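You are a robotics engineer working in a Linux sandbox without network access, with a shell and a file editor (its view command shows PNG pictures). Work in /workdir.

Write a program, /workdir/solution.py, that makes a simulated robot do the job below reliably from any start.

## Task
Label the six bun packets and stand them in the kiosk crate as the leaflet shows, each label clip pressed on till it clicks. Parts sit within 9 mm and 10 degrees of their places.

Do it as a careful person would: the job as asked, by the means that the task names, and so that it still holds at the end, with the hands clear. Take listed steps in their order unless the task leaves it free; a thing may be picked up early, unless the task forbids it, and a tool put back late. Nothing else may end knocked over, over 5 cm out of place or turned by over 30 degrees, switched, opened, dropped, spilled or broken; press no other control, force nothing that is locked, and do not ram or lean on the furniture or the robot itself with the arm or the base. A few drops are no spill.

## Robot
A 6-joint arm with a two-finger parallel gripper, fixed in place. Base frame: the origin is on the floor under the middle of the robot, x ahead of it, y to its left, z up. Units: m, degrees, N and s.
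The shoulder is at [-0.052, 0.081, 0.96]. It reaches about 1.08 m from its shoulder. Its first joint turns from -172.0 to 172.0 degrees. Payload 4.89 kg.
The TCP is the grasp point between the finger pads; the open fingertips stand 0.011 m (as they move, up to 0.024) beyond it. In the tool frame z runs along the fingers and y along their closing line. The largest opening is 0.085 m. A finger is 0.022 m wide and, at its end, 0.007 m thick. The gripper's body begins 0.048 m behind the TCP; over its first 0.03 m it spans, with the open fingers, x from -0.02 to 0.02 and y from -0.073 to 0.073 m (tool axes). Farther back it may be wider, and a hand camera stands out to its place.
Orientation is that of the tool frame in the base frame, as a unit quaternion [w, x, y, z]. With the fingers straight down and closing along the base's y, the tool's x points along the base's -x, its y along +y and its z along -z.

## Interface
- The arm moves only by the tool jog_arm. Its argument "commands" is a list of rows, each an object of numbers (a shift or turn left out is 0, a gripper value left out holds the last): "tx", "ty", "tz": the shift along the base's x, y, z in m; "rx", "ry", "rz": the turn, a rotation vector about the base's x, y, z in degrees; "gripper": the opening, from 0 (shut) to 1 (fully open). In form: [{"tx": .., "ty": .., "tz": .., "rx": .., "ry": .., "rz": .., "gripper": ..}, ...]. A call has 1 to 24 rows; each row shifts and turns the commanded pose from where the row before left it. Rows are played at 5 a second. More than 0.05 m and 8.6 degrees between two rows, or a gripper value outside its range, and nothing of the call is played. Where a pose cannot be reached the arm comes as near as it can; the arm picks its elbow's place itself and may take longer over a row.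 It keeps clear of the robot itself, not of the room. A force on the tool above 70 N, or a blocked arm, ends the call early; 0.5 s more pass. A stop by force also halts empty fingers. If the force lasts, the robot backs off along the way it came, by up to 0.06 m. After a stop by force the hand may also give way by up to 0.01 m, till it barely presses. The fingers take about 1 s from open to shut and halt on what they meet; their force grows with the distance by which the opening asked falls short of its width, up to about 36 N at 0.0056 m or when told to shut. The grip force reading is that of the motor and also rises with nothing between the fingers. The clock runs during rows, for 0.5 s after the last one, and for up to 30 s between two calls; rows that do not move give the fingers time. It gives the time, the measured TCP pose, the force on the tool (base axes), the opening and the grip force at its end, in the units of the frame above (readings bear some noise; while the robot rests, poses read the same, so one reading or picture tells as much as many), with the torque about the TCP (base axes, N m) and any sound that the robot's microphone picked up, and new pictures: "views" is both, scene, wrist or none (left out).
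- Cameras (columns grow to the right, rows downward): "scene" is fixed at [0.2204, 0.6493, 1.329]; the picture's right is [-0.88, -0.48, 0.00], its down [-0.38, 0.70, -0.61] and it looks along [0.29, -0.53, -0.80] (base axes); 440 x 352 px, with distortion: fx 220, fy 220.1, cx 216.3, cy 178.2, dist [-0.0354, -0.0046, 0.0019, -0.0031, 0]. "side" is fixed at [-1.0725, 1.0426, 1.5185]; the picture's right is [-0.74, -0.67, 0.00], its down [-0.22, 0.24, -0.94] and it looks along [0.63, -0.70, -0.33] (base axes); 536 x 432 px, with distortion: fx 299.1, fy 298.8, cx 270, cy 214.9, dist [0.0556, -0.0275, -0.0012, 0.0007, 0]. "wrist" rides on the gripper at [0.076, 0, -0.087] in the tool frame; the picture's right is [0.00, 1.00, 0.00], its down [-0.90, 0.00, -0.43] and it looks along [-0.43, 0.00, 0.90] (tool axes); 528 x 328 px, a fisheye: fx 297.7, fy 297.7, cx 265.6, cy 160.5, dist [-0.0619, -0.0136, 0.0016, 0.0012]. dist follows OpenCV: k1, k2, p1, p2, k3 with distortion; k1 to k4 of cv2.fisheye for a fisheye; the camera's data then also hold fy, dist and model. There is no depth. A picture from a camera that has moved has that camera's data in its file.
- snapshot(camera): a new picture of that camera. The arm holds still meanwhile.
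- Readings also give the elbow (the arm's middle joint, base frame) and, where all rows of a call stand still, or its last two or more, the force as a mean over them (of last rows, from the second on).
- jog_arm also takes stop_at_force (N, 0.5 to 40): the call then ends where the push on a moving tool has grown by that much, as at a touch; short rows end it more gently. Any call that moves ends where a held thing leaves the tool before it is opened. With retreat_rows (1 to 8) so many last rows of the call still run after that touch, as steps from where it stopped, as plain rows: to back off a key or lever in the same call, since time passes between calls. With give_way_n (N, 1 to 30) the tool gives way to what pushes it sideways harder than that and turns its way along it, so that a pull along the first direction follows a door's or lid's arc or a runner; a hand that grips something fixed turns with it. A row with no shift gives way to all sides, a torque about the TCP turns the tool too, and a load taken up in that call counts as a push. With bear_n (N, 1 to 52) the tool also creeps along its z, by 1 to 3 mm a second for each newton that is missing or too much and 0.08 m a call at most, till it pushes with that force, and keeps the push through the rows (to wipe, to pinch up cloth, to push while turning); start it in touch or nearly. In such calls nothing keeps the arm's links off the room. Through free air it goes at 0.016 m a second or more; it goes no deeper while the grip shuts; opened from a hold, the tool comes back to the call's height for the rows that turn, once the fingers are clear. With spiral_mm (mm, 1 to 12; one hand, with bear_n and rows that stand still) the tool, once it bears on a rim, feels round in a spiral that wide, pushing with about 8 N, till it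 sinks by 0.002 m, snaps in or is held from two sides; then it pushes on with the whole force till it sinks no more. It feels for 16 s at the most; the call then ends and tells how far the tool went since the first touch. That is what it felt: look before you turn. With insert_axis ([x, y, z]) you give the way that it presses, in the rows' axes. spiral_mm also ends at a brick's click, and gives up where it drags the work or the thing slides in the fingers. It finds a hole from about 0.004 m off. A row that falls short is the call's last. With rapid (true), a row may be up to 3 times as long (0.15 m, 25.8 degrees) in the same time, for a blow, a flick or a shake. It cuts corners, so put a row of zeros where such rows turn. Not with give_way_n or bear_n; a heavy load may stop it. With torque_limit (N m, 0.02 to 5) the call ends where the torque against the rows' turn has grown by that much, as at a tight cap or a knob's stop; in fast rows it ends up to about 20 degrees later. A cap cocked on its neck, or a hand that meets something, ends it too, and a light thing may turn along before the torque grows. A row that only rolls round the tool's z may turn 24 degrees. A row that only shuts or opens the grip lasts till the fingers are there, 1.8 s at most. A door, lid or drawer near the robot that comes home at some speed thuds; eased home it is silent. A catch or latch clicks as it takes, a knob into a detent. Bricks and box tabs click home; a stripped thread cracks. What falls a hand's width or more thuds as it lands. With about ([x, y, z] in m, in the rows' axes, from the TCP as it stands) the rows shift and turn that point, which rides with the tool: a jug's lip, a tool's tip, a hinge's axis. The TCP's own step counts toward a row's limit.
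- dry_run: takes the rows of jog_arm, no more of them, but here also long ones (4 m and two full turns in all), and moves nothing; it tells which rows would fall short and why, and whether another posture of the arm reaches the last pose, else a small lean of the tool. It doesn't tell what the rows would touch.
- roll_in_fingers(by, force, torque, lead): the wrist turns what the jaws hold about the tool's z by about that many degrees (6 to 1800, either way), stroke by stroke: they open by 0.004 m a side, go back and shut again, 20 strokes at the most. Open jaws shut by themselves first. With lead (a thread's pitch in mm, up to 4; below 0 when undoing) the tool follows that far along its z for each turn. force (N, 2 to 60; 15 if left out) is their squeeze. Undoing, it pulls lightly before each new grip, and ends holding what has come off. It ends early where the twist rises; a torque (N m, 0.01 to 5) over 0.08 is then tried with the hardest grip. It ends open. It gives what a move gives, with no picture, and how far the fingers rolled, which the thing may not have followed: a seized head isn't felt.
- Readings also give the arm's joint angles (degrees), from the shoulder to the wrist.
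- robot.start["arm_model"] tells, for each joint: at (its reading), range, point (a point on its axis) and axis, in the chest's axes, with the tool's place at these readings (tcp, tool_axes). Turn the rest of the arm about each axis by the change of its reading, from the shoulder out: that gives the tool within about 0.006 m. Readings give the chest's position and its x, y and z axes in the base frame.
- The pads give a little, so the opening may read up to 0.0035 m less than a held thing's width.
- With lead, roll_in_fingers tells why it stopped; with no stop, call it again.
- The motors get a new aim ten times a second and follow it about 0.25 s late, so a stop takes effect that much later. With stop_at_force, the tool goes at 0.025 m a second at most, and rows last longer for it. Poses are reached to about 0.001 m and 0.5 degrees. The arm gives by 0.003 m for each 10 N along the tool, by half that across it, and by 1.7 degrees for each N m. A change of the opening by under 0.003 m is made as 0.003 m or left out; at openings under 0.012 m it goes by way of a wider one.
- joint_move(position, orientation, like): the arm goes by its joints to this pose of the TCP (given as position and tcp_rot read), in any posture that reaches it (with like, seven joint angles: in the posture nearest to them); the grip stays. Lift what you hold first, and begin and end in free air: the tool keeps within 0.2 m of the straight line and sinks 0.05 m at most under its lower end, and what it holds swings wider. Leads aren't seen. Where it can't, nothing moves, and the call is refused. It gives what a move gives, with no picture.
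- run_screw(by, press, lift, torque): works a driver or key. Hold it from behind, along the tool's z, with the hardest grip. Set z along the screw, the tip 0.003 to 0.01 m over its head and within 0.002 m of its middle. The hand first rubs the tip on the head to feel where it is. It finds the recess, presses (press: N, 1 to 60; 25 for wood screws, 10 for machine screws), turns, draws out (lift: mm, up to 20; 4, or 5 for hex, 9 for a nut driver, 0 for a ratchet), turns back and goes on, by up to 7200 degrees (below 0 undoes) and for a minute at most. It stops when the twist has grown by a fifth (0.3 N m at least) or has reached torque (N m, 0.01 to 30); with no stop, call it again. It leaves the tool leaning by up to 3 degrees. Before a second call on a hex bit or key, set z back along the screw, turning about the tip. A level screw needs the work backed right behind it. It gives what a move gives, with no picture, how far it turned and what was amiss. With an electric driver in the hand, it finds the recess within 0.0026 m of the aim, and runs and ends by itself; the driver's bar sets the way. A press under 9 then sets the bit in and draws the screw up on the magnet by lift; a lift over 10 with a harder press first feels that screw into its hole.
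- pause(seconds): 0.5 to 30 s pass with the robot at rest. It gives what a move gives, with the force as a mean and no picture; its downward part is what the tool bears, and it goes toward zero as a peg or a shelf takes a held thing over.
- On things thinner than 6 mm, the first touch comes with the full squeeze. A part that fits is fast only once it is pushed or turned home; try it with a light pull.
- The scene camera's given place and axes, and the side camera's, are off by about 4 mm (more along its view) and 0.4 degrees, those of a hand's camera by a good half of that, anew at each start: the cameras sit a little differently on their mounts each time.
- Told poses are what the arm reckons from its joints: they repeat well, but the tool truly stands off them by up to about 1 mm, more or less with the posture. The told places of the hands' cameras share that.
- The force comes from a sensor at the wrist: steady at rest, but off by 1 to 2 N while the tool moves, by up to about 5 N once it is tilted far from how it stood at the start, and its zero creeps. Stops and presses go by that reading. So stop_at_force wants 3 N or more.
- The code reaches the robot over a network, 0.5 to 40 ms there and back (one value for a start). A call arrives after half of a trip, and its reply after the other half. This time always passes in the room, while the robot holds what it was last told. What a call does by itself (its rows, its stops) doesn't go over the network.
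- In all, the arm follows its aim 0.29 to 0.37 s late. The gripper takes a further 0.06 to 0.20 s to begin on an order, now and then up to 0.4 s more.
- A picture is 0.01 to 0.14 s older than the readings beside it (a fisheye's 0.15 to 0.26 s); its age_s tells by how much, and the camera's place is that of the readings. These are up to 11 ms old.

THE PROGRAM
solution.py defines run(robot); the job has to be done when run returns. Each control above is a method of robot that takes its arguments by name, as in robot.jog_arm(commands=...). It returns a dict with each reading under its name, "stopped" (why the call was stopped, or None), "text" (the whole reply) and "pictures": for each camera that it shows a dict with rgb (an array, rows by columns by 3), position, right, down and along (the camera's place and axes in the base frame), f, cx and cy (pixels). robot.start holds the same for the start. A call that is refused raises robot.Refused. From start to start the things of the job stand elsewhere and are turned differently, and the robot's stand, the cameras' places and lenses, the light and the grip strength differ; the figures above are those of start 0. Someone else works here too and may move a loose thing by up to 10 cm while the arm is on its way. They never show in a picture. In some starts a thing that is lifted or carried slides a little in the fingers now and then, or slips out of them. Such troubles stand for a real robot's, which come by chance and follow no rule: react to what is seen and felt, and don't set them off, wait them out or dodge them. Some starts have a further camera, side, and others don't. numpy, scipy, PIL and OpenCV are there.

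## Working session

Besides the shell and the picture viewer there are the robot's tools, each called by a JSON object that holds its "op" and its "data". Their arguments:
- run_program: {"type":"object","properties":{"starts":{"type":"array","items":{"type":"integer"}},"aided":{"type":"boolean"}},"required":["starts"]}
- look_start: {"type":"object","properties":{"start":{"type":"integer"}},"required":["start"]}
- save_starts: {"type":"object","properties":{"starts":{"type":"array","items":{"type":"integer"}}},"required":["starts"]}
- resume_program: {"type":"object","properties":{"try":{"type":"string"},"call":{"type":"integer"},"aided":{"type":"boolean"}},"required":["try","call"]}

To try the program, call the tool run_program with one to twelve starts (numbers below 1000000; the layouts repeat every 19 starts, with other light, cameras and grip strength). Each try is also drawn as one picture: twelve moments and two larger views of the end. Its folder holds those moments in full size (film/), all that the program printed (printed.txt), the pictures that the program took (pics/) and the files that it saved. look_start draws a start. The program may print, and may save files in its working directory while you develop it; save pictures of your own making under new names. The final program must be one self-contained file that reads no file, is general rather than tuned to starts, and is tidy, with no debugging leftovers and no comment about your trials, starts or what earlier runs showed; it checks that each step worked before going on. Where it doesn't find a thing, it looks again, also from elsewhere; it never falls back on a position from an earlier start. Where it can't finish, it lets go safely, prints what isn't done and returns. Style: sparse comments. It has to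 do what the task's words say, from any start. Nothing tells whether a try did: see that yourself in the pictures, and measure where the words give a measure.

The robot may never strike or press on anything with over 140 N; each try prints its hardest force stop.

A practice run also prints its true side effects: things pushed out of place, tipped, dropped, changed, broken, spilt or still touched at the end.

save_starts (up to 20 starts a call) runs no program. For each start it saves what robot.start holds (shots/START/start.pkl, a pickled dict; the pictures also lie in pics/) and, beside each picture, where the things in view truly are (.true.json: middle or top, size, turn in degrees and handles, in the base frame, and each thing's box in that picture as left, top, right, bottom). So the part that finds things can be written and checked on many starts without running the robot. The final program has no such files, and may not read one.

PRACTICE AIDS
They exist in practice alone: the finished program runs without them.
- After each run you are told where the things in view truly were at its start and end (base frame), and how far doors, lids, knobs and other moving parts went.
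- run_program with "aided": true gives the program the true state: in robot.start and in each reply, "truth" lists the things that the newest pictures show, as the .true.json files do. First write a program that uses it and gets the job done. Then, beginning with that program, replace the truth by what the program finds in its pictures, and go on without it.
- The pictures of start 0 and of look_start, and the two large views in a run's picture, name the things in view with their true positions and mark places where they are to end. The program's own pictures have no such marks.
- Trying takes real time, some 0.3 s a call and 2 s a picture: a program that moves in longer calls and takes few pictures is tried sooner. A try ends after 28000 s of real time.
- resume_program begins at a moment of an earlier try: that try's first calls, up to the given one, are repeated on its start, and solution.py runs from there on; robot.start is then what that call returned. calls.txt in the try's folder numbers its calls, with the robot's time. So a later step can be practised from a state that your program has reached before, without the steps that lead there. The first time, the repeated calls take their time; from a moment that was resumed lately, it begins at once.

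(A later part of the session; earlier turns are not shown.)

```bash
cd /workdir; cat src/bb_find.py src/c_reach.py src/d_arm.py
```

```text
# ---------------------------------------------------------------- finding packets and clips

AREA = (-0.72, 0.45), (-0.33, 0.42)


def apart(a, b):
    return np.linalg.norm(a.middle - b.middle)


def guesses(kind, views, others, frame, xs, ys, heights, reach, step):
    """Upright poses at which the views show the colour at the given heights and out to both ends."""
    layers = [evidence(views, kind, level_grid(frame, xs, ys, z, step), others) for z in heights]
    column = np.prod(layers, 0) ** (1 / len(layers))
    yaws = np.arange(0, 180, 10)
    scores = []
    for yaw in yaws:
        ends = [ndimage.shift(column, s * reach / step * direction(yaw)[:2], order=1) for s in (-1, 1)]
        scores.append(np.sqrt(ends[0] * ends[1]) * (0.7 + 0.3 * column))
    score, best = np.max(scores, 0), np.argmax(scores, 0)
    grid = level_grid(frame, xs, ys, 0, step)
    return [upright(grid[spot], frame.yaw + yaws[best[spot]])
            for spot in peaks(score * (score > 0.3), int(0.04 / step) | 1, 5)]


def settle(things, views, fixed, freedom):
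    """Fits each thing in turn, the others hiding parts of it."""
    things = list(things)
    for i, thing in enumerate(things):
        things[i] = fit(thing, views, fixed + things[:i] + things[i + 1:], freedom)
    return things


def find_packets(views, frame, wanted, known):
    """Standing packets around the frame, beside the known things; wanted tells how many of each kind."""
    found = []
    for _ in range(3):
        rated = []
        for kind in set(wanted):
            if wanted.count(kind) > sum(packet.kind == kind for packet in found):
                others = known + found
                for pose in guesses(kind, views, others, frame, *AREA, (0.035, 0.085), 0.029, 0.006):
                    packet = fit(Thing(kind, pose), views, others, STANDING, (5.0, 2.5))
                    match, pixels = agreement(packet, views, others)
                    if match > 0.4 and pixels > 500:
                        rated.append((match, packet))
        for _, packet in sorted(rated, key=lambda pair: -pair[0]):
            room = wanted.count(packet.kind) - sum(other.kind == packet.kind for other in found)
            if room and all(apart(packet, other) > 0.042 for other in known + found):
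                found.append(packet)
        found = settle(found, views, known, STANDING)
        found = [p for p in found if agreement(p, views, known + [q for q in found if q is not p])[0] > 0.5]
        if len(found) == len(wanted):
            break
    return found


def find_in_cell(kind, cell, views, known):
    """A packet that stands in the cell."""
    tops, others = Thing(kind, cell, UPPER_BUNS), known + [Thing(kind, cell, LOWER_BUNS)]
    if agreement(tops, views, others)[0] > 0.35:
        packet = fit(Thing(kind, cell), views, known, STANDING)
        if np.linalg.norm(packet.pose.p - cell.p) < 0.011 and agreement(packet, views, known)[0] > 0.5:
            return packet
    return None


def find_clips(views, frame, wanted, known):
    """Clips that stand on the rail in front of the crate."""
    found = []
    for kind in CLIP_KINDS:
        for pose in guesses(kind, views, known, frame, (-0.5, 0.42), (-0.36, 0.0), (0.027, 0.048), 0.022, 0.004):
            clip = fit(Thing(kind, pose.shifted(CLIP_ON_RAIL * Z)), views, known, STANDING)
            room = wanted.count(kind) - sum(other.kind == kind for other in found)
            if room and agreement(clip, views, known)[0] > 0.75 and all(apart(clip, other) > 0.04 for other in found):
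                found.append(clip.at(facing(clip.pose, frame)))
    return found


def rail_under(clips):
    middle = np.mean([clip.pose.p for clip in clips], 0)
    return Thing('cocoa', upright((*middle[:2], TABLE_TOP), bearing(sum(clip.pose.R[:, 0] for clip in clips))), RAIL_SHAPE, RAIL_SHAPE)


def colour_spots(kind, views, frame, known, kept_free):
    """Where the colour shows on the table or in the crate, apart from the known things."""
    grid = np.stack([level_grid(frame, *AREA, z, 0.008) for z in (0.005, 0.025, 0.05, 0.085, 0.12, 0.15)])
    score = ndimage.uniform_filter(evidence(views, kind, grid, known), (1, 3, 3))
    score[(score < 0.25) | (distances(grid, known + kept_free) < 0.002)] = 0
    return [grid[spot] for spot in peaks(score, (11, 19, 19), 3)]


def find_stray(kind, spot, views, known):
    """The thing near the spot, in whatever pose it has come to rest, but for the turns that look alike."""
    middle = Thing(kind, Pose()).middle
    marks = (BUN_CENTRES if kind in BUN_KINDS else box((-0.024, 0.024), (0,), (-0.007, -0.023))) - middle
    ticks = np.arange(-24, 25) * 0.005
    volume = evidence(views, kind, (spot + box(ticks, ticks, ticks)).reshape(49, 49, 49, 3), known)
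    volume = ndimage.gaussian_filter(volume ** 2, 2.0 if kind in BUN_KINDS else 0.7)
    middles = box(*[ticks[10:39:2]] * 3)
    rated = []
    for R in Rotation.random(500, random_state=0).as_matrix():
        cells = np.round((middles[:, None] + marks @ R.T) / 0.005).astype(int) + 24
        score = volume[tuple(cells.T)].prod(0)
        rated.append((-score.max(), len(rated), Pose(spot + middles[score.argmax()] - R @ middle, R)))
    tries = [fit(Thing(kind, pose), views, known, ANY_WAY, (6.0, 3.0, 1.5)) for _, _, pose in sorted(rated)[:4]]
    stray = max(tries, key=lambda thing: agreement(thing, views, known)[0])
    match, pixels = agreement(stray, views, known)
    return stray if match > 0.5 and pixels > 800 else None


def at_rest(thing, floor):
    """The thing set flat on the face that it nearly lies on, and on the floor if it nearly touches that."""
    faces, within = ([X, Y, Z, -X, -Y], 6) if thing.kind in BUN_KINDS else ([Z, Y - 0.08 * Z, -Y - 0.08 * Z], 12)
    up = max(unit(faces) @ thing.pose.R.T, key=lambda face: face[2])
    lean = np.degrees(np.arccos(min(up[2], 1)))
    if lean < within:
        thing = thing.turned(turn(np.cross(up, Z), lean))
    return thing.at(thing.pose.shifted((floor - thing.lowest) * Z)) if abs(floor - thing.lowest) < 0.007 else thing


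def look_alikes(thing, floor, known):
    """The thing in each pose that shows the same silhouette and that there is room for."""
    angles = range(0, 360, 90 if thing.kind in BUN_KINDS else 180)
    alikes = [at_rest(thing.turned(turn(thing.pose.R[:, 1], angle)), floor) for angle in angles]
    return [t for t in alikes if t.lowest > floor - 0.015 and distances(t.pose(np.vstack(t.bulk)), known).min() > -0.012]


def top_sign(thing, views, known):
    """Greater with the thing's top at the right end: a clear fin ruffles the table behind it, a clip bears white script."""
    packet = thing.kind in BUN_KINDS
    xs, zs = (np.linspace(-0.052, 0.052, 50), np.linspace(0.13, 0.158, 15)) if packet else (
        np.linspace(-0.018, 0.018, 30), np.linspace(-0.012, -0.005, 8))
    total, weight = 0.0, 0.1
    for view in views:
        side = 0 if packet else 0.003 * np.sign(thing.pose.local(view.camera.p)[1])
        points = thing.pose(box(xs, (side,), zs))
        sights = points - view.camera.p
        shows = view.sample(view.clear, points) * np.abs(unit(sights) @ thing.pose.R[:, 1])
        shows[view.hidden(known, unit(sights), np.linalg.norm(sights, axis=1))] = 0
        if packet:
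            shows *= view.sample(ndimage.minimum_filter(ndimage.median_filter(view.chance['table'], 7), 7), points)
            image = np.minimum(np.abs(view.light - cv2.GaussianBlur(view.light, (0, 0), 2)), 0.08)
        else:
            image = view.rgb.min(-1) / 255
        total, weight = total + (shows * view.sample(image, points)).mean(), weight + shows.mean()
    return total / weight


def find_leaflet(views, frame, known):
    tries = [fit(Thing('paper', frame @ Pose((0, y, 0)), [LEAFLET_FACE]), views, known, (0.05, 0.02, 0, 0, 0, 0.1), (12, 6, 3))
             for y in (0.16, 0.21, 0.26)]
    return max(tries, key=lambda leaflet: agreement(leaflet, views, known)[0]).pose


def colour_zones(site, crate, leaflet):
    """Where colours are expected that others could be mistaken for."""
    behind = site(box((-0.35, 0.35), (0.12, 0.45), (0, 0.27)))
    return {'table': site(box((-1.2, 0.37), (-0.27, 0.47), (0,))), 'wood': crate(CRATE_SOLID),
            'pink': site(box((-0.95, -0.56), (-0.25, 0.4), (0, 0.02))),
            'paper': leaflet(np.vstack([LEAFLET_FACE, LEAFLET_FACE * (1, 1, 0)])) if leaflet else behind}


def facing(pose, frame):
    """The pose or its half turn, whichever has its x along the frame's."""
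    return pose if pose.R[:, 0] @ frame.R[:, 0] > 0 else pose @ HALF_TURN


# ---------------------------------------------------------------- the arm's geometry

SHOULDER = np.array([0.06, 0.0, 0.96])
UPPER_ARM, FOREARM, WRIST_SIDE, WRIST_OUT, HAND_LENGTH = 0.425, 0.392, 0.134, 0.1, 0.242
JOINT_LOW = np.radians([-90, -90, 10, -60, 25, -172])
JOINT_HIGH = np.radians([115, 107, 146, 268, 155, 172])
LONGEST = 0.8132


def dot(a, b):
    return (a * b).sum(-1)


def arm_plane(swing):
    ahead = np.stack([np.cos(swing), np.sin(swing), 0 * swing], -1)
    return ahead, np.cross(Z, ahead)


def solve_joints(p, R):
    """Joint angles for tool positions and axes (elbow up), and the shift that they are beyond reach."""
    along = R[..., 2]
    wrist = p - HAND_LENGTH * along - SHOULDER
    span = np.maximum(np.hypot(wrist[..., 0], wrist[..., 1]), WRIST_SIDE)
    swing = np.arctan2(wrist[..., 1], wrist[..., 0]) - np.arcsin(WRIST_SIDE / span)
    ahead, left = arm_plane(swing)
    out = unit(np.cross(along, left))
    end = wrist - WRIST_OUT * out
    x, z = dot(end, ahead), end[..., 2]
    elbow = np.arccos(np.clip((x * x + z * z - UPPER_ARM ** 2 - FOREARM ** 2) / (2 * UPPER_ARM * FOREARM), -1, 1))
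    lift = np.arctan2(x, z) - np.arctan2(FOREARM * np.sin(elbow), UPPER_ARM + FOREARM * np.cos(elbow))
    bend = lift + elbow + np.pi / 2 - np.arctan2(dot(out, ahead), out[..., 2])
    lean = np.arccos(np.clip(dot(along, left), -1, 1))
    spin = np.arctan2(dot(out, R[..., 1]), -dot(out, R[..., 0]))
    joints = np.stack([swing, lift, elbow, bend, lean, spin], -1)
    beyond = np.maximum(x - np.sqrt(np.maximum(LONGEST ** 2 - z * z, 0)), 0)
    return joints, beyond[..., None] * ahead


def in_range(joints):
    """Within the joints' limits and clear of the robot's body."""
    swing, lift, elbow, _, lean, _ = np.degrees(np.moveaxis(joints, -1, 0))
    clear = ((swing < 15) | (lift > np.maximum(-13, 0.4 * swing - 42))) & ((elbow < 110) | (lean < 145))
    return clear & ((joints > JOINT_LOW) & (joints < JOINT_HIGH)).all(-1)


def arm_balls(joints):
    """Centres of balls that cover the forearm and the wrist."""
    swing, lift, elbow, bend = np.moveaxis(joints, -1, 0)[:4]
    ahead, left = arm_plane(swing)

    def in_plane(angle):
        return np.sin(angle)[..., None] * ahead + np.cos(angle)[..., None] * Z

    forearm, out = in_plane(lift + elbow), in_plane(lift + elbow + np.pi / 2 - bend)
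    end = SHOULDER + UPPER_ARM * in_plane(lift) + FOREARM * forearm
    return np.stack([end - back * forearm for back in (0.06, 0.12, 0.18, 0.25)]
                    + [end + side * left for side in (-0.015, 0.035, 0.085)]
                    + [end + WRIST_SIDE * left + far * out for far in (-0.015, 0.045, 0.11)], -2)


def edges(part, spacing=0.012):
    low, high = part.min(0), part.max(0)
    ticks = [np.linspace(a, b, 2 + int((b - a) / spacing)) for a, b in zip(low, high)]
    ends = list(zip(low, high))
    return np.vstack([box(*ends[:i], ticks[i], *ends[i + 1:]) for i in range(3)])


def distances(points, things):
    least = np.full(points.shape[:-1], 0.2)
    for thing in things:
        local = thing.pose.local(points)
        for part in thing.bulk:
            out = np.maximum(part.min(0) - local, local - part.max(0))
            least = np.minimum(least, np.sqrt(dot(np.maximum(out, 0), out)) + np.minimum(out.max(-1), 0))
    return least


class Body:
    """The hand at some opening, and what it holds, as balls in the tool frame."""

    def __init__(self, opening, load=None):
        half, tip = opening / 2, fingertip(opening)
        balls = [(0, 0, -z, 0.046) for z in (0.13, 0.18, 0.225, 0.26)]
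        for s in (-1, 1):
            balls += [(x, s * (half + 0.0045), tip - z, 0.005) for x in (-0.007, 0, 0.007) for z in (0.004, 0.014, 0.026)]
            balls += [(0, s * (half + 0.014), tip - 0.044, 0.016), (0, s * (half / 2 + 0.03), tip - 0.068, 0.021),
                      (0, s * 0.02, -0.09, 0.04), (0.085, s * 0.012, -0.105, 0.03)]
        if load:
            balls += [(*point, 0) for part in load.bulk for point in load.pose(edges(part))]
        self.centres, self.radii = np.array(balls)[:, :3], np.array(balls)[:, 3]

    def placed(self, p, R, joints):
        arm = arm_balls(joints)
        centres = np.concatenate([p[:, None] + self.centres @ R.transpose(0, 2, 1), arm], 1)
        return centres, np.append(self.radii, [0.046] * arm.shape[1])

    def lowest(self, p, R):
        centres, radii = self.placed(p, R, solve_joints(p, R)[0])
        return (centres[..., 2] - radii).min(1)

    def gaps(self, p, R, things):
        """Least distance to the things at each of the tool poses."""
        centres, radii = self.placed(p, R, solve_joints(p, R)[0])
        return (distances(centres, things) - radii).min(1)


class Way:
    """A dense run of tool poses, drawn in toward the shoulder where the arm is too short."""

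    def __init__(self, p, R):
        self.p, self.R = p, R
        for _ in range(3):
            joints, beyond = solve_joints(self.p, R)
            self.p = self.p - beyond
        self.drawn_in = np.abs(self.p - p).max()
        inside, steps = in_range(joints), np.abs(np.diff(joints, axis=0))
        self.possible = steps.sum() < 1e-6 or (inside[inside.argmax():].all() and steps.max() < 0.6)

    def __getitem__(self, i):
        return Pose(self.p[i], self.R[i])

    def gaps(self, body, things):
        return body.gaps(self.p, self.R, things)


def shares(distance, angle):
    return np.linspace(0, 1, 2 + int(max(distance / 0.012, angle / 0.04)))[:, None]


def straight(a, b):
    s = shares(np.linalg.norm(b.p - a.p), np.linalg.norm(a.turn_to(b)))
    return Way(a.p + s * (b.p - a.p), Rotation.from_rotvec(s * a.turn_to(b)).as_matrix() @ a.R)


def sweep(a, b, long_way, body, floor):
    """Round the shoulder from a to b, turning about the upright, with all of the body above the floor."""
    spin = np.radians(wrap(bearing(b.R[:, 1]) - bearing(a.R[:, 1])))
    spin -= long_way * np.sign(spin) * 2 * np.pi
    rest = Rotation.from_matrix(turn(Z, -np.degrees(spin)) @ b.R @ a.R.T).as_rotvec()
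    s = shares(1.1 * np.linalg.norm(b.p - a.p), abs(spin) + np.linalg.norm(rest))
    R = (Rotation.from_rotvec(s * spin * Z) * Rotation.from_rotvec(s * rest)).as_matrix() @ a.R
    ends = np.array([(np.hypot(*d[:2]), np.radians(bearing(d)), d[2]) for d in (a.p - SHOULDER, b.p - SHOULDER)])
    radius, angle, height = (ends[0] + s * (ends[1] - ends[0])).T
    p = SHOULDER + np.stack([radius * np.cos(angle), radius * np.sin(angle), height], 1)
    return Way(p + np.maximum(floor - body.lowest(p, R), 0)[:, None] * Z, R)


def route(start, goal, body, things, slack=0.0):
    """Up, across above all standing packets, and down; None if no such way is clear."""

    def raised(pose, floor):
        return pose.shifted(max(0, floor - body.lowest(pose.p[None], pose.R[None])[0]) * Z)

    def nearer(pose, radius):
        out = (pose.p - SHOULDER) * (1, 1, 0)
        return pose.shifted(-unit(out) * max(0, np.linalg.norm(out) - radius))

    def clear(way, margin, *ends):
        gaps = way.gaps(body, things)
        return way.possible and gaps.min() + slack > min([margin] + [gaps[end] - 0.004 for end in ends])

    for height, radius in ((0.195, 1.2), (0.195, 0.82), (0.23, 0.72), (0.28, 0.55)):
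        floor = TABLE_TOP + height
        up, down = straight(start, raised(start, floor)), straight(raised(goal, floor), goal)
        if not (clear(up, 0.008, 0) and clear(down, 0.008, -1)):
            return None
        a, b = nearer(up[-1], radius), nearer(down[0], radius)
        inward, outward = straight(up[-1], a), straight(b, down[0])
        if clear(inward, 0.02, 0) and clear(outward, 0.02, -1):
            for long_way in (0, 1):
                across = sweep(a, b, long_way, body, floor)
                if across.possible and clear(across, 0.02, 0, -1):
                    return [up, inward, across, outward, down]
    return None


# ---------------------------------------------------------------- moving the arm

def row(shift=(0, 0, 0), rotation=(0, 0, 0)):
    return dict(zip(('tx', 'ty', 'tz', 'rx', 'ry', 'rz'), map(float, [*shift, *np.degrees(rotation)])))


class Arm:
    def __init__(self, robot):
        self.robot, self.lens, self.clicks = robot, None, 0
        self.note(robot.start)

    def note(self, reply):
        w, *xyz = reply['tcp_rot']
        self.pose = Pose(reply['position'], Rotation.from_quat([*xyz, w]).as_matrix())
        self.opening = float(np.clip(reply['grip_width'], 0, FULL_OPENING))
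        self.force = np.array(reply.get('mean force') or reply['wrist_force'], float)
        self.stopped, self.text = reply.get('stopped'), reply.get('text', '')
        self.clicks += bool(re.search('heard:.*(snap|click)', self.text))

    def play(self, rows, **options):
        """Plays the rows; False if they were cut short."""
        for i in range(0, len(rows), 24):
            try:
                self.note(self.robot.jog_arm(commands=rows[i:i + 24], **options))
            except self.robot.Refused as refusal:
                raise Trouble(f'a move was refused ({refusal})') from None
            if 'left the tool' in self.text:
                raise Trouble('something slipped out of the fingers')
            if self.stopped:
                return False
        return True

    def grip(self, opening):
        self.play([dict(row(), gripper=opening / FULL_OPENING), row()])

    def follow(self, ways, stride=3, **options):
        rows, last = [], self.pose
        for way in ways:
            if np.linalg.norm(way.p[-1] - last.p) + np.linalg.norm(last.turn_to(way[-1])) < 0.0003:
                continue
            for i in [*range(stride, len(way.p) - 1, stride), -1]:
                shift, rotation = way.p[i] - last.p, last.turn_to(way[i])
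                parts = 1 + int(max(np.linalg.norm(shift) / 0.048, np.linalg.norm(rotation) / 0.145))
                rows += [row(shift / parts, rotation / parts)] * parts
                last = way[i]
            rows.append(row())
        return self.play(rows, **options)

    def move(self, goal, **options):
        return self.follow([straight(self.pose, goal)], stride=1, **options)

    def trim(self, goal):
        for _ in range(2):
            if np.linalg.norm(goal.p - self.pose.p) > 0.0006 or np.linalg.norm(self.pose.turn_to(goal)) > 0.005:
                self.move(goal)

    def look(self, zones):
        self.play([row()])
        picture = self.robot.snapshot(camera='wrist')['pictures']['wrist']
        self.lens = self.lens or Lens(picture)
        return View(picture, self.lens, self.pose, self.opening, zones)
```

```bash
cd /workdir; cat src/e_plan.py
```

```text
# ---------------------------------------------------------------- choosing grips

HOVER, CELL_RISE, LOOSE_GRIP = 0.045, 0.075, 0.016

# The tool's pose in the thing's frame as the fingers shut, and once they have turned the thing.
Pinch = collections.namedtuple('Pinch', 'pose grip opening width cost')


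def top_pinches(top, depth, opening, pitches, offsets, skews=(0,), rolls=(0,)):
    """Pinches of a thin upright part by its faces."""
    pinches = []
    for side, pitch, offset, skew, roll in itertools.product((0, 180), pitches, offsets, skews, rolls):
        tips = np.array([offset, 0, top - depth + 0.009 * abs(np.sin(np.radians(pitch)))])
        pose, grip = (Pose(tips - fingertip(0.003) * axes[:, 2], axes)
                      for axes in (hand_axes(side + skew, pitch, roll), hand_axes(side, pitch)))
        cost = 0.35 * abs(pitch) + 500 * abs(offset) + abs(skew) + 0.5 * abs(roll)
        pinches.append(Pinch(pose, grip, opening, 0.003, cost))
    return pinches


def end_pinches():
    """Pinches of a lying clip by its ends, aslant so that the hand can then stand it up."""
    pinches = []
    for side, pitch, rise in itertools.product((90, -90), (-90, -75, -60, -50, -40, 40, 50, 60, 75, 90), range(-2, 9)):
        axes = hand_axes(side, pitch)
        grip = Pose((0, -np.sign(axes[1, 2]) * rise / 1000, -0.018) - fingertip(0.062) * axes[:, 2], axes)
        pinches.append(Pinch(grip, grip, 0.082, 0.062, 3 * rise))
    return pinches


SQUARE = top_pinches(PACKET_TOP, 0.024, 0.034, range(-35, 36, 5), (0, -0.015, 0.015))
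SKEWED = top_pinches(PACKET_TOP, 0.024, 0.07, range(-60, 61, 5), (0, -0.015, 0.015, -0.03, 0.03), range(-56, 57, 4))
SIDELONG = top_pinches(PACKET_TOP, 0.022, 0.03, range(-70, 71, 10), (0, -0.015, 0.015, -0.03, 0.03), rolls=range(-10, 11, 5))
SCOOPING = top_pinches(PACKET_TOP, 0.024, 0.03, range(-50, 51, 10), (0, -0.015, 0.015, -0.03, 0.03), rolls=range(-50, 51, 5))
ON_FACES = top_pinches(0, 0.019, 0.034, range(-35, 36, 5), (0, -0.01, 0.01))
SQUEEZED_IN = top_pinches(0, 0.019, 0.028, range(-100, 101, 10), (0, -0.015, 0.015), rolls=range(-30, 31, 5))
ON_ENDS = end_pinches()


def rate(poses, pinch, things, floor):
    """A cost for each tool pose: it should be well clear of things and able to rise straight up."""
    p, R = np.array([pose.p for pose in poses]), np.array([pose.R for pose in poses])
    joints, beyond = solve_joints(p, R)
    usable = in_range(joints) & ~beyond.any(1) & (np.abs(joints[:, 5]) < JOINT_HIGH[5] - 0.05)
    costs = np.full(len(p), np.inf)
    p, R = p[usable], R[usable]
    gaps = Body(pinch.opening).gaps(p, R, things)
    lowest = np.minimum(Body(pinch.opening).lowest(p, R), Body(pinch.width).lowest(p, R))
    drawn_in = np.linalg.norm(solve_joints(p + 0.08 * Z, R)[1], axis=1)
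    costs[usable] = np.where((gaps > 0.004) & (lowest > floor + 0.0012),
                             1500 * np.maximum(0.014 - gaps, 0) + 400 * drawn_in, np.inf)
    return costs


def ranked(costs, count):
    return [i for i in np.argsort(costs)[:count] if np.isfinite(costs[i])]


class Transfer:
    """How the hand takes a thing, and where it sets it down."""

    def __init__(self, thing, pinch, place, cost):
        self.thing, self.pinch, self.place, self.cost = thing, pinch, place, cost
        self.load = thing.at(pinch.grip.inv())

    @property
    def pick(self):
        return self.thing.pose @ self.pinch.pose

    @property
    def hover(self):
        """Off the pick along the pinched faces: upward, or backward where these lie flat."""
        normal = self.thing.pose.R @ self.pinch.grip.R[:, 1]
        away = Z if abs(normal[2]) < 0.85 else -self.pick.R[:, 2]
        return self.pick.shifted(HOVER * unit(away - normal * (normal @ away)))

    def above(self, rise):
        return (self.place @ self.pinch.grip).shifted(rise * Z)

    def approachable(self, others):
        hand, down = Body(self.pinch.opening), straight(self.hover, self.pick)
        graze = 0 if self.thing.standing else 0.0025
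        return down.possible and down.gaps(hand, others).min() > 0.003 and down.gaps(hand, [self.thing]).min() > -graze

    def clear(self, others, rise):
        pick, loaded, into = self.pick, Body(0.005, self.load), straight(self.above(rise), self.above(0))
        if not (into.possible and into.drawn_in < 0.0005 and self.approachable(others)):
            return False
        if not self.thing.standing:
            return route(self.hover.shifted(0.1 * Z), self.above(rise), loaded, others, 0.01) is not None
        corners = self.thing.pose(np.vstack([edges(part) for part in self.thing.bulk]))
        room = min(0.005, distances(corners, others).min() - 0.008)
        return (loaded.gaps(pick.p[None], pick.R[None], others)[0] > room
                and route(pick, self.above(rise), loaded, others) is not None)


class Tipping(Transfer):
    """How loose fingers raise a fallen packet by its fin, about the edge of its foot."""

    @property
    def arc(self):
        foot = self.thing.pose(foot_edge(self.thing))
        fallen, stood = (Pose(foot, pose.R) for pose in (self.thing.pose, self.place))
        lag = np.linalg.norm(self.pinch.pose.turn_to(self.pinch.grip)) / np.radians(self.thing.pose.tilt)
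        poses = [fallen.toward(stood, share) @ Pose(-foot_edge(self.thing))
                 @ self.pinch.pose.toward(self.pinch.grip, min(1, share / (lag + 1e-6))) for share in np.linspace(0, 1, 40)]
        return Way(np.array([pose.p for pose in poses]), np.array([pose.R for pose in poses]))

    def clear(self, others, rise):
        arc = self.arc
        return (arc.possible and arc.drawn_in < 0.0005 and self.approachable(others)
                and arc.gaps(Body(LOOSE_GRIP), others).min() > 0.003)


def foot_edge(packet):
    return -0.021 * np.sign(packet.pose.R[2, 1]) * Y


def plan_tipping(packet, others):
    pose, foot = packet.pose, packet.pose(foot_edge(packet))
    stood = Pose(foot, turn(np.cross(pose.R[:, 2], Z), pose.tilt)) @ Pose(-foot) @ pose
    corners = stood(np.vstack([edges(part) for part in PACKET_BULK]))
    if abs(pose.R[2, 0]) > 0.2 or foot[2] > TABLE_TOP + 0.006 or distances(corners, others).min() < 0:
        return None
    return plan_transfer(packet, SCOOPING, [(stood, 0)], others, HOVER, Tipping)


def plan_transfer(thing, pinches, places, others, rise, manner=Transfer):
    """The cheapest pinch and place (a pose with its cost) that leave a clear way, or None."""
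    itself = [thing] if thing.kind in BUN_KINDS and thing.standing else []
    costs = rate([thing.pose @ pinch.pose for pinch in pinches], pinches[0], others + itself, thing.lowest)
    costs += [pinch.cost for pinch in pinches]
    best = None
    for k in ranked(costs, 100 if places else 0):
        if best and costs[k] + min(cost for _, cost in places) > best.cost - 2:
            break
        ends = rate([place @ pinches[k].grip for place, _ in places], pinches[k], others, TABLE_TOP)
        ends += [costs[k] + cost for _, cost in places]
        plans = (manner(thing, pinches[k], places[j][0], ends[j]) for j in ranked(ends, 3))
        best = next((plan for plan in plans if (not best or plan.cost < best.cost - 2) and plan.clear(others, rise)), best)
    return best
```

```bash
cd /workdir; cat src/f_job.py
```

```text
# ---------------------------------------------------------------- what stands where

# Camera positions about the crate, with the heading relative to its y and the pitch.
SURVEY = (((0.08, -0.14, 0.38), 40, 5), ((0.12, -0.2, 0.41), -15, 20), ((0.0, -0.2, 0.41), 0, 8),
          ((-0.05, -0.3, 0.31), 0, 0), ((-0.28, -0.2, 0.41), 0, 15), ((-0.15, -0.08, 0.38), -70, 5))
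SEARCH_POINTS = ((-0.3, 0.1, 0), (0.22, 0, 0), (0, -0.16, 0), (0, 0.13, 0), (-0.55, 0.1, 0))
CELLS = {(x, y): (buns, colour) for buns, colour, y in ORDER for x in COLUMNS}


def fixtures(site, leaflet):
    """Room kept free for the tray rack, the label feeder and the leaflet."""
    return [Thing('grey', site, [box((0.4, 1.0), (0.02, 0.7), (-0.5, 1.2)),
                                 box((-0.61, -0.46), (-0.125, 0.025), (0, 0.08))]),
            Thing('paper', leaflet @ Pose(R=turn(X, -35)), [box((-0.215, 0.215), (0, 0.2), (0, 0.335))])]


class Scene:
    """The things on the table, kept up to date with the hand camera."""

    def __init__(self, arm):
        self.arm = arm
        self.site = self.crate = self.load = self.last_grip = None
        self.rail, self.fixtures, self.loose = [], [], []
        self.placed, self.labelled = {}, {}
        self.zones, self.views, self.misses = {}, [], []

    def settled(self):
        return [thing for thing in (self.crate, *self.rail, *self.placed.values(), *self.labelled.values()) if thing]

    def things(self, *without):
        return [thing for thing in self.settled() + self.loose if thing not in without]

    def obstacles(self, *without):
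        return self.things(*without) + self.fixtures

    def cell(self, key):
        return self.crate.pose @ Pose((*key, CRATE_FLOOR))

    def missing(self):
        kinds = [kind for pair in CELLS.values() for kind in pair]
        for thing in (*self.placed.values(), *self.labelled.values(), *self.loose):
            kinds.remove(thing.kind)
        return kinds

    def go(self, goal):
        body, obstacles = Body(self.arm.opening, self.load), self.obstacles()
        for slack in (0, 0.007, 0.014):
            ways = route(self.arm.pose, goal, body, obstacles, slack)
            if ways:
                if not self.arm.follow(ways, 2 if self.load else 3) or np.linalg.norm(self.arm.pose.p - ways[-1].p[-1]) > 0.01:
                    raise Trouble('the arm did not arrive')
                return
        raise Trouble('there is no clear way')

    def look_from(self, eye, heading, pitch):
        axes = hand_axes(heading, pitch)
        self.go(Pose(eye - axes @ LENS, axes))
        return self.arm.look(self.zones)

    def look_at_crate(self, eye, heading, pitch):
        return self.look_from(self.crate.pose(eye), self.crate.pose.yaw + 90 + heading, pitch)

    def look_around(self, point, sides):
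        """Views of the point from those of the sides that the arm can get to."""
        views, body = [], Body(self.arm.opening)
        for side in sides:
            heading = bearing(point - SHOULDER) + side
            for pitch in (5, 20, 35):
                axes = hand_axes(heading, pitch)
                gaze = axes @ (-0.25, 0, 0.97)
                eye = point + gaze * (TABLE_TOP + 0.32 - point[2]) / gaze[2]
                goal = Pose(eye - axes @ LENS, axes)
                ways = route(self.arm.pose, goal, body, self.obstacles())
                if ways and ways[-1].drawn_in < 0.02 and np.linalg.norm(ways[-1].p[-1] - goal.p) < 0.02 \
                        and ways[-1].gaps(body, self.obstacles())[-1] > 0.02:
                    views.append(self.look_from(eye, heading, pitch))
                    break
        return views

    def locate_crate(self):
        for heading in (55, 20, 85, -15, 40, 5, 70, -45):
            pose = spot_crate(self.look_from(0.47 * direction(heading) + 1.22 * Z, heading, 22))
            if pose:
                self.site, self.crate = pose, Thing('wood', pose, CRATE_SHAPE)
                self.fixtures = fixtures(pose, pose @ Pose((0, 0.15, 0)))
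                self.zones = colour_zones(pose, pose, None)
                return
        raise Trouble('the crate is not in sight')

    def track_crate(self):
        before = self.crate.pose
        score, pose = match_crate(self.views, before.p, before.yaw + np.arange(-30, 31, 2))
        if score < 0.25:
            self.crate = None
            raise Trouble('the crate is not where it was')
        pose = fit_crate(pose, self.views, self.things(self.crate), calibrate=not self.rail)[0]
        self.crate = self.crate.at(pose)
        for thing in (*self.placed.values(), *self.labelled.values()):
            thing.pose = pose @ before.inv() @ thing.pose

    def doubts(self, thing):
        """How often a grip has failed where a packet's fin is taken to be."""
        return sum(np.linalg.norm(thing.top - miss) < 0.03 for miss in self.misses if thing.kind in BUN_KINDS)

    def sort_out(self):
        """Finds the packets that stand in their cells, and the packets and clips that stand as before."""
        views, before, rail = self.views, self.loose, self.rail
        self.loose, self.rail = [], []

        def as_before(thing):
            unmoved = any(old.kind == thing.kind and old.standing and apart(old, thing) < 0.012 for old in before)
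            return not before or (unmoved and not self.doubts(thing))

        self.loose = list(filter(as_before, find_clips(views, self.site, self.missing(), self.things())))
        self.rail = [rail_under(self.loose)] if len(self.loose) > 3 else rail
        for key, (kind, _) in CELLS.items():
            if key not in self.placed and kind in self.missing():
                packet = find_in_cell(kind, self.cell(key), views, self.things())
                if packet:
                    self.placed[key] = packet
        wanted = [kind for kind in self.missing() if kind in BUN_KINDS]
        self.loose += filter(as_before, find_packets(views, self.site, wanted, self.things()))

    def survey(self):
        if not self.crate:
            self.locate_crate()
        self.arm.grip(FULL_OPENING)
        self.views = [self.look_at_crate(*place) for place in SURVEY]
        self.track_crate()
        leaflet = find_leaflet(self.views, self.site, self.settled())
        self.fixtures, self.zones = fixtures(self.site, leaflet), colour_zones(self.site, self.crate.pose, leaflet)
        for view in self.views:
            view.expect(self.zones)
        self.sort_out()
        self.search()

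    def search(self):
        """Looks for the missing things where their colour shows, and takes more views while it shows nowhere."""
        points, tried = list(self.site(SEARCH_POINTS)), []
        if self.last_grip:
            points.insert(0, np.append(self.last_grip.p[:2], TABLE_TOP))
        while self.missing():
            leads = ((kind, spot) for kind in dict.fromkeys(self.missing())
                     for spot in colour_spots(kind, self.views, self.site, self.things(), self.fixtures)
                     if not any(kind == other and np.linalg.norm(spot - old) < 0.06 for other, old in tried))
            lead = next(leads, None) if len(tried) < 10 else None
            if lead:
                if not self.examine(*lead):
                    tried.append(lead)
            elif points:
                self.views += self.look_around(points.pop(0), (30, -30))
            else:
                return

    def examine(self, kind, spot):
        """Looks at the spot from all sides; True if a thing of the kind lies there."""
        views, known = self.look_around(spot, (0, 50, 110, -50, -110)), self.things()
        views += self.views[:len(SURVEY)] if len(views) < 4 else []
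        stray = find_stray(kind, spot, views, known)
        if not stray:
            return False
        in_crate = (np.abs(self.crate.pose.local(stray.middle)[:2]) < CRATE_SOLID.max(0)[:2]).all()
        alikes = look_alikes(stray, TABLE_TOP + CRATE_FLOOR * in_crate, known)
        alikes.sort(key=lambda t: (self.doubts(t), not t.standing, -top_sign(t, views, known)))
        self.loose += alikes[:1]
        return bool(alikes)

    def confirm(self, view, *without):
        """Trouble if the view shows that a loose thing has been moved."""
        load = [self.load.at(view.hand @ self.load.pose)] if self.load else []
        for thing in self.loose:
            match, pixels = agreement(thing, [view], self.things(thing) + load)
            if thing not in without and thing.standing and pixels > 400 and match < 0.3:
                raise Trouble(f'a {thing.name} has been moved')

    def confirm_crate(self, view):
        load = self.load.at(view.hand @ self.load.pose)
        pose, hits, marks = fit_crate(self.crate.pose, [view], self.things(self.crate) + [load])
        if marks > 15 and (hits < 0.72 * marks or np.linalg.norm(pose.p - self.crate.pose.p) > 0.0035):
            raise Trouble('the crate has been moved')

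    def sight(self, thing, view):
        """The standing thing's pose in a fresh view; Trouble if it is not where it was."""
        others = self.things(thing)
        if thing in self.placed.values():
            others.append(Thing(thing.kind, thing.pose, LOWER_BUNS))
            thing = Thing(thing.kind, thing.pose, UPPER_BUNS)
        now = fit(thing, [view], others, STANDING)
        match, pixels = agreement(now, [view], others)
        aside = np.linalg.norm(np.cross(unit(thing.middle - view.camera.p), now.middle - thing.middle))
        if pixels and (match < 0.35 or aside > 0.014):
            raise Trouble(f'a {thing.name} has been moved')
        return now.pose

    def free_spots(self, thing):
        """Upright poses on the bare table within easy reach, each with a cost."""
        grid = level_grid(self.site, (-0.7, 0.4), (-0.3, 0.35), 0, 0.01)
        bare = ndimage.uniform_filter(evidence(self.views, 'table', grid, self.things()), 15)
        grid, bare = grid[::2, ::2].reshape(-1, 3), bare[::2, ::2].ravel()
        room = np.min([distances(grid + z * Z, self.obstacles(thing)) for z in (0.01, 0.05)], 0)
        far = np.linalg.norm((grid - SHOULDER)[:, :2], axis=1)
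        costs = 500 * np.maximum(0.11 - room, 0) + 40 * (1 - bare) + 200 * np.maximum(far - 0.83, 0)
        costs += 200 * np.maximum(-0.13 - self.site.local(grid)[:, 1], 0)
        costs[(room < 0.075) | (bare < 0.7) | (far > 0.93)] = np.inf
        lying = [] if thing.standing or thing.kind in BUN_KINDS else [(thing.pose.R, 80)]
        places = []
        for R, extra in [(np.eye(3), 0)] + lying:
            rest = Pose(-thing.at(Pose(R=R)).lowest * Z, R)
            places += [(upright(grid[i], bearing(grid[i] - SHOULDER) + angle + flip) @ rest, costs[i] + abs(angle) * 0.05 + extra)
                       for i in ranked(costs, 60) for angle in (-30, 0, 30) for flip in (0, 180)]
        return places


# ---------------------------------------------------------------- the job

class Job(Scene):
    def __init__(self, robot):
        super().__init__(Arm(robot))
        self.origin, self.wary = None, False

    def holding(self):
        return self.load is not None and self.arm.opening > 0.0009

    def approach(self, plan):
        """Looks once more from close by, and brings the open fingers round the thing."""
        arm, thing = self.arm, plan.thing
        arm.grip(plan.pinch.opening)
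        self.go(plan.hover)
        view = arm.look(self.zones)
        if self.wary:
            self.confirm(view, thing)
        if thing.standing:
            pose = self.sight(thing, view)
            # From a slanting view the distance is less sure than that of the survey.
            if -view.hand.R[2, 2] > np.cos(np.radians(22)):
                thing.pose = pose
        arm.move(plan.hover)
        if arm.move(plan.pick, stop_at_force=5):
            arm.trim(plan.pick)
        elif np.linalg.norm(arm.pose.p - plan.pick.p) > 0.003:
            self.back_off(plan, 'the fingers met something')

    def back_off(self, plan, reason):
        self.misses.append(plan.thing.top)
        self.arm.grip(plan.pinch.opening)
        self.arm.move(self.arm.pose.shifted(plan.hover.p - plan.pick.p))
        raise Trouble(reason)

    def take(self, plan):
        arm, thing = self.arm, plan.thing
        self.approach(plan)
        arm.grip(0)
        width = 0.002 if thing.kind in BUN_KINDS else max(plan.pinch.width, 0.008)
        if not 0.45 * width < arm.opening < width + 0.004:
            self.back_off(plan, f'the grip missed a {thing.name}')
        self.loose.remove(thing)
        self.load, self.origin, self.misses = plan.load, plan.pick if thing.standing else plan.above(0), []

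    def tip_up(self, plan):
        """Stands a fallen packet up between loose fingers: a firm grip would lever it against the table."""
        self.approach(plan)
        self.misses.append(plan.thing.top)
        self.arm.grip(LOOSE_GRIP)
        self.arm.follow([plan.arc], 2, stop_at_force=7)
        self.arm.grip(0.04)
        self.arm.move(self.arm.pose.shifted(-HOVER * self.arm.pose.R[:, 2]))

    def carry(self, plan, rise):
        """Brings the load above its place; returns the tool's pose there, allowing for a slide in the fingers."""
        self.go(plan.above(rise))
        view = self.arm.look(self.zones)
        if not self.holding():
            raise Trouble('something slipped out of the fingers')
        if self.wary:
            self.confirm(view)
            self.confirm_crate(view)
        expected = view.hand @ self.load.pose
        slide = expected.local(fit(self.load.at(expected), [view], [], IN_FINGERS).pose.p)[0]
        self.load = self.load.at(self.load.pose @ Pose((slide - np.clip(slide, -0.003, 0.003)) * X))
        return (plan.place @ self.load.pose.inv()).shifted(rise * Z)

    def lower(self, depth):
        """Straight down till a touch; returns how far the tool went."""
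        top, steps = self.arm.pose.p[2], int(np.ceil(depth / 0.003))
        self.arm.play([row(-depth / steps * Z)] * steps, stop_at_force=4)
        return top - self.arm.pose.p[2]

    def let_go(self):
        thing = self.load.at(self.arm.pose @ self.load.pose)
        self.arm.grip(min(self.arm.opening + 0.022, FULL_OPENING))
        self.load = None
        self.arm.move(self.arm.pose.shifted(HOVER * Z))
        return thing

    def set_down(self, plan, rise):
        above = self.carry(plan, rise)
        self.arm.trim(above)
        if self.lower(rise + 0.015) < rise - 0.024:
            self.arm.move(above)
            raise Trouble(f'a {plan.thing.name} did not go all the way down')
        thing = self.let_go()
        return thing.at(upright((*thing.pose.p[:2], plan.place.p[2]), thing.pose.yaw))

    def set_aside(self, thing):
        """Stands the thing up, or on a free spot; False if the arm can't."""
        others, packet = self.obstacles(thing), thing.kind in BUN_KINDS
        plan = plan_tipping(thing, others) if packet and not thing.standing else None
        if plan:
            self.tip_up(plan)
        else:
            choices = (SQUEEZED_IN, ON_ENDS) if not packet else (SKEWED, SQUARE) if thing.standing else (SIDELONG,)
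            spots = self.free_spots(thing)
            plans = (plan_transfer(thing, pinches, spots, others, HOVER) for pinches in choices)
            plan = next(filter(None, plans), None)
            if not plan:
                self.misses += [] if thing.standing else [thing.top]
                return False
            self.take(plan)
            self.loose.append(self.set_down(plan, HOVER))
        if not thing.standing:
            self.survey()
        return True

    def plan_into_cell(self, packet, key):
        places = [(self.cell(key), 0), (self.cell(key) @ HALF_TURN, 0)]
        return plan_transfer(packet, SQUARE, places, self.obstacles(packet), CELL_RISE)

    def plan_onto_fin(self, clip, key):
        clip.pose = facing(clip.pose, self.crate.pose)
        places = [(self.placed[key].pose @ Pose((0, 0, CLIP_HOME)), 0)]
        return plan_transfer(clip, ON_FACES, places, self.obstacles(clip), HOVER)

    def choose(self, kind, planner, key):
        """The best plan for a thing of the kind. Where there is none, it or a packet near it is first set aside."""
        for _ in range(4):
            mine = [thing for thing in self.loose if thing.kind == kind]
            if not mine:
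                raise Trouble(f'no {NAMES[kind]} is in sight')
            plans = [planner(thing, key) for thing in mine if thing.standing]
            if any(plans):
                return min(filter(None, plans), key=lambda plan: plan.cost)
            near = [thing for thing in self.loose if thing.kind in (kind, *BUN_KINDS)]
            near.sort(key=lambda thing: min(apart(thing, other) for other in mine))
            if not any(self.set_aside(thing) for thing in near[:len(mine) + 2]):
                break
        raise Trouble(f'no {NAMES[kind]} can be reached')

    def gather(self):
        """Brings nearer those packets that can't go straight into their row, before the crate fills."""
        for packet in sorted(self.loose, key=lambda thing: np.linalg.norm(thing.pose.p - SHOULDER)):
            keys = [key for key in CELLS if CELLS[key][0] == packet.kind and key not in self.placed]
            if keys and packet in self.loose and not (packet.standing and any(self.plan_into_cell(packet, key) for key in keys)):
                self.set_aside(packet)

    def fill(self, key):
        plan = self.choose(CELLS[key][0], self.plan_into_cell, key)
        self.take(plan)
        packet = self.set_down(plan, CELL_RISE)
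        self.placed[key] = packet.at(facing(packet.pose, self.crate.pose))

    def straddle(self, above, across):
        """Lowers the clip over the fin till it meets its catch."""
        for side in (0, 0.004, -0.004, 0.008, -0.008):
            self.arm.trim(above.shifted(side * across))
            if self.lower(HOVER + 0.005) > HOVER - 0.017:
                return
            self.arm.move(above.shifted(side * across))
        raise Trouble('a clip did not go over its fin')

    def push(self, clicks, limit):
        """Presses down in small steps till a click, the force or the clip's sliding; then eases off."""
        arm, depth = self.arm, 0.0
        top, rest = arm.pose.p[2], arm.force[2]
        while arm.clicks == clicks and arm.force[2] - rest < limit and top - arm.pose.p[2] < 0.008 and depth < 0.04:
            arm.play([row(-0.003 * Z), row(), row()])
            depth += 0.003
        arm.play([row((depth - top + arm.pose.p[2]) * Z), row()])

    def label(self, key):
        arm, packet = self.arm, self.placed[key]
        arm.grip(FULL_OPENING)
        view = self.look_at_crate((key[0], key[1] - 0.19, 0.28), 0, 20)
        if self.wary:
            self.confirm(view)
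        packet.pose = packet.pose @ Pose(packet.pose.local(self.sight(packet, view).p) * X)
        plan = self.choose(CELLS[key][1], self.plan_onto_fin, key)
        self.take(plan)
        above, clicks = self.carry(plan, HOVER), arm.clicks
        self.straddle(above, plan.place.R[:, 1])
        touch = arm.pose
        for shift, limit in ((0, 22), (0.003, 22), (-0.003, 22), (0.006, 22), (-0.006, 22), (0, 32), (0.009, 22), (-0.009, 22)):
            if arm.clicks == clicks and (shift or limit > 22):
                arm.move(arm.pose.shifted(0.004 * Z))
                arm.trim(touch.shifted(shift * plan.place.R[:, 0] + 0.004 * Z))
                self.lower(0.012)
            self.push(clicks, limit)
            if arm.clicks > clicks:
                self.labelled[key] = self.let_go().at(plan.place)
                return
        arm.move(above)
        raise Trouble('a clip did not click')

    def free_hand(self):
        """Puts back what the hand still holds, or else stands it on what is below."""
        self.last_grip = self.arm.pose
        try:
            if self.holding():
                self.go(self.origin.shifted(HOVER * Z))
                self.arm.trim(self.origin.shifted(HOVER * Z))
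        except Trouble:
            self.last_grip = self.arm.pose
        try:
            if self.holding():
                self.lower(max(self.arm.pose.p[2] - self.origin.p[2], 0) + 0.015)
                self.loose.append(self.let_go())
        except Trouble:
            pass
        self.load = None

    def open_steps(self):
        return [(step, (x, y)) for _, _, y in ORDER for step, done in ((self.fill, self.placed), (self.label, self.labelled))
                for x in COLUMNS if (x, y) not in done]

    def work(self):
        """Takes the steps in order. After a trouble it frees the hand, surveys the table anew and tries again."""
        failures, stale = 0, True
        while self.open_steps():
            try:
                self.wary = not stale
                if stale:
                    self.survey()
                    self.gather()
                step, key = self.open_steps()[0]
                step(key)
                failures, stale = 0, False
            except Trouble as trouble:
                self.free_hand()
                failures, stale = failures + 1, True
                if failures == 7:
                    return print(f'Stopped: {trouble}.')

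    def finish(self):
        """Takes the hand clear and tells what is not done."""
        try:
            self.arm.grip(FULL_OPENING)
            views = [self.look_at_crate(*place) for place in SURVEY[2:4]] if self.crate else []
        except Trouble:
            views = []
        for (x, y), kinds in CELLS.items():
            for kind, thing in zip(kinds, (self.placed.get((x, y)), self.labelled.get((x, y)))):
                match, pixels = agreement(thing, views, self.things(thing)) if thing else (0, 0)
                if not thing or (pixels > 400 and match < 0.15):
                    print(f"Not done: the {NAMES[kind]} on the {'right' if x > 0 else 'left'} is not in its place.")


def run(robot):
    job = Job(robot)
    job.work()
    job.finish()
```

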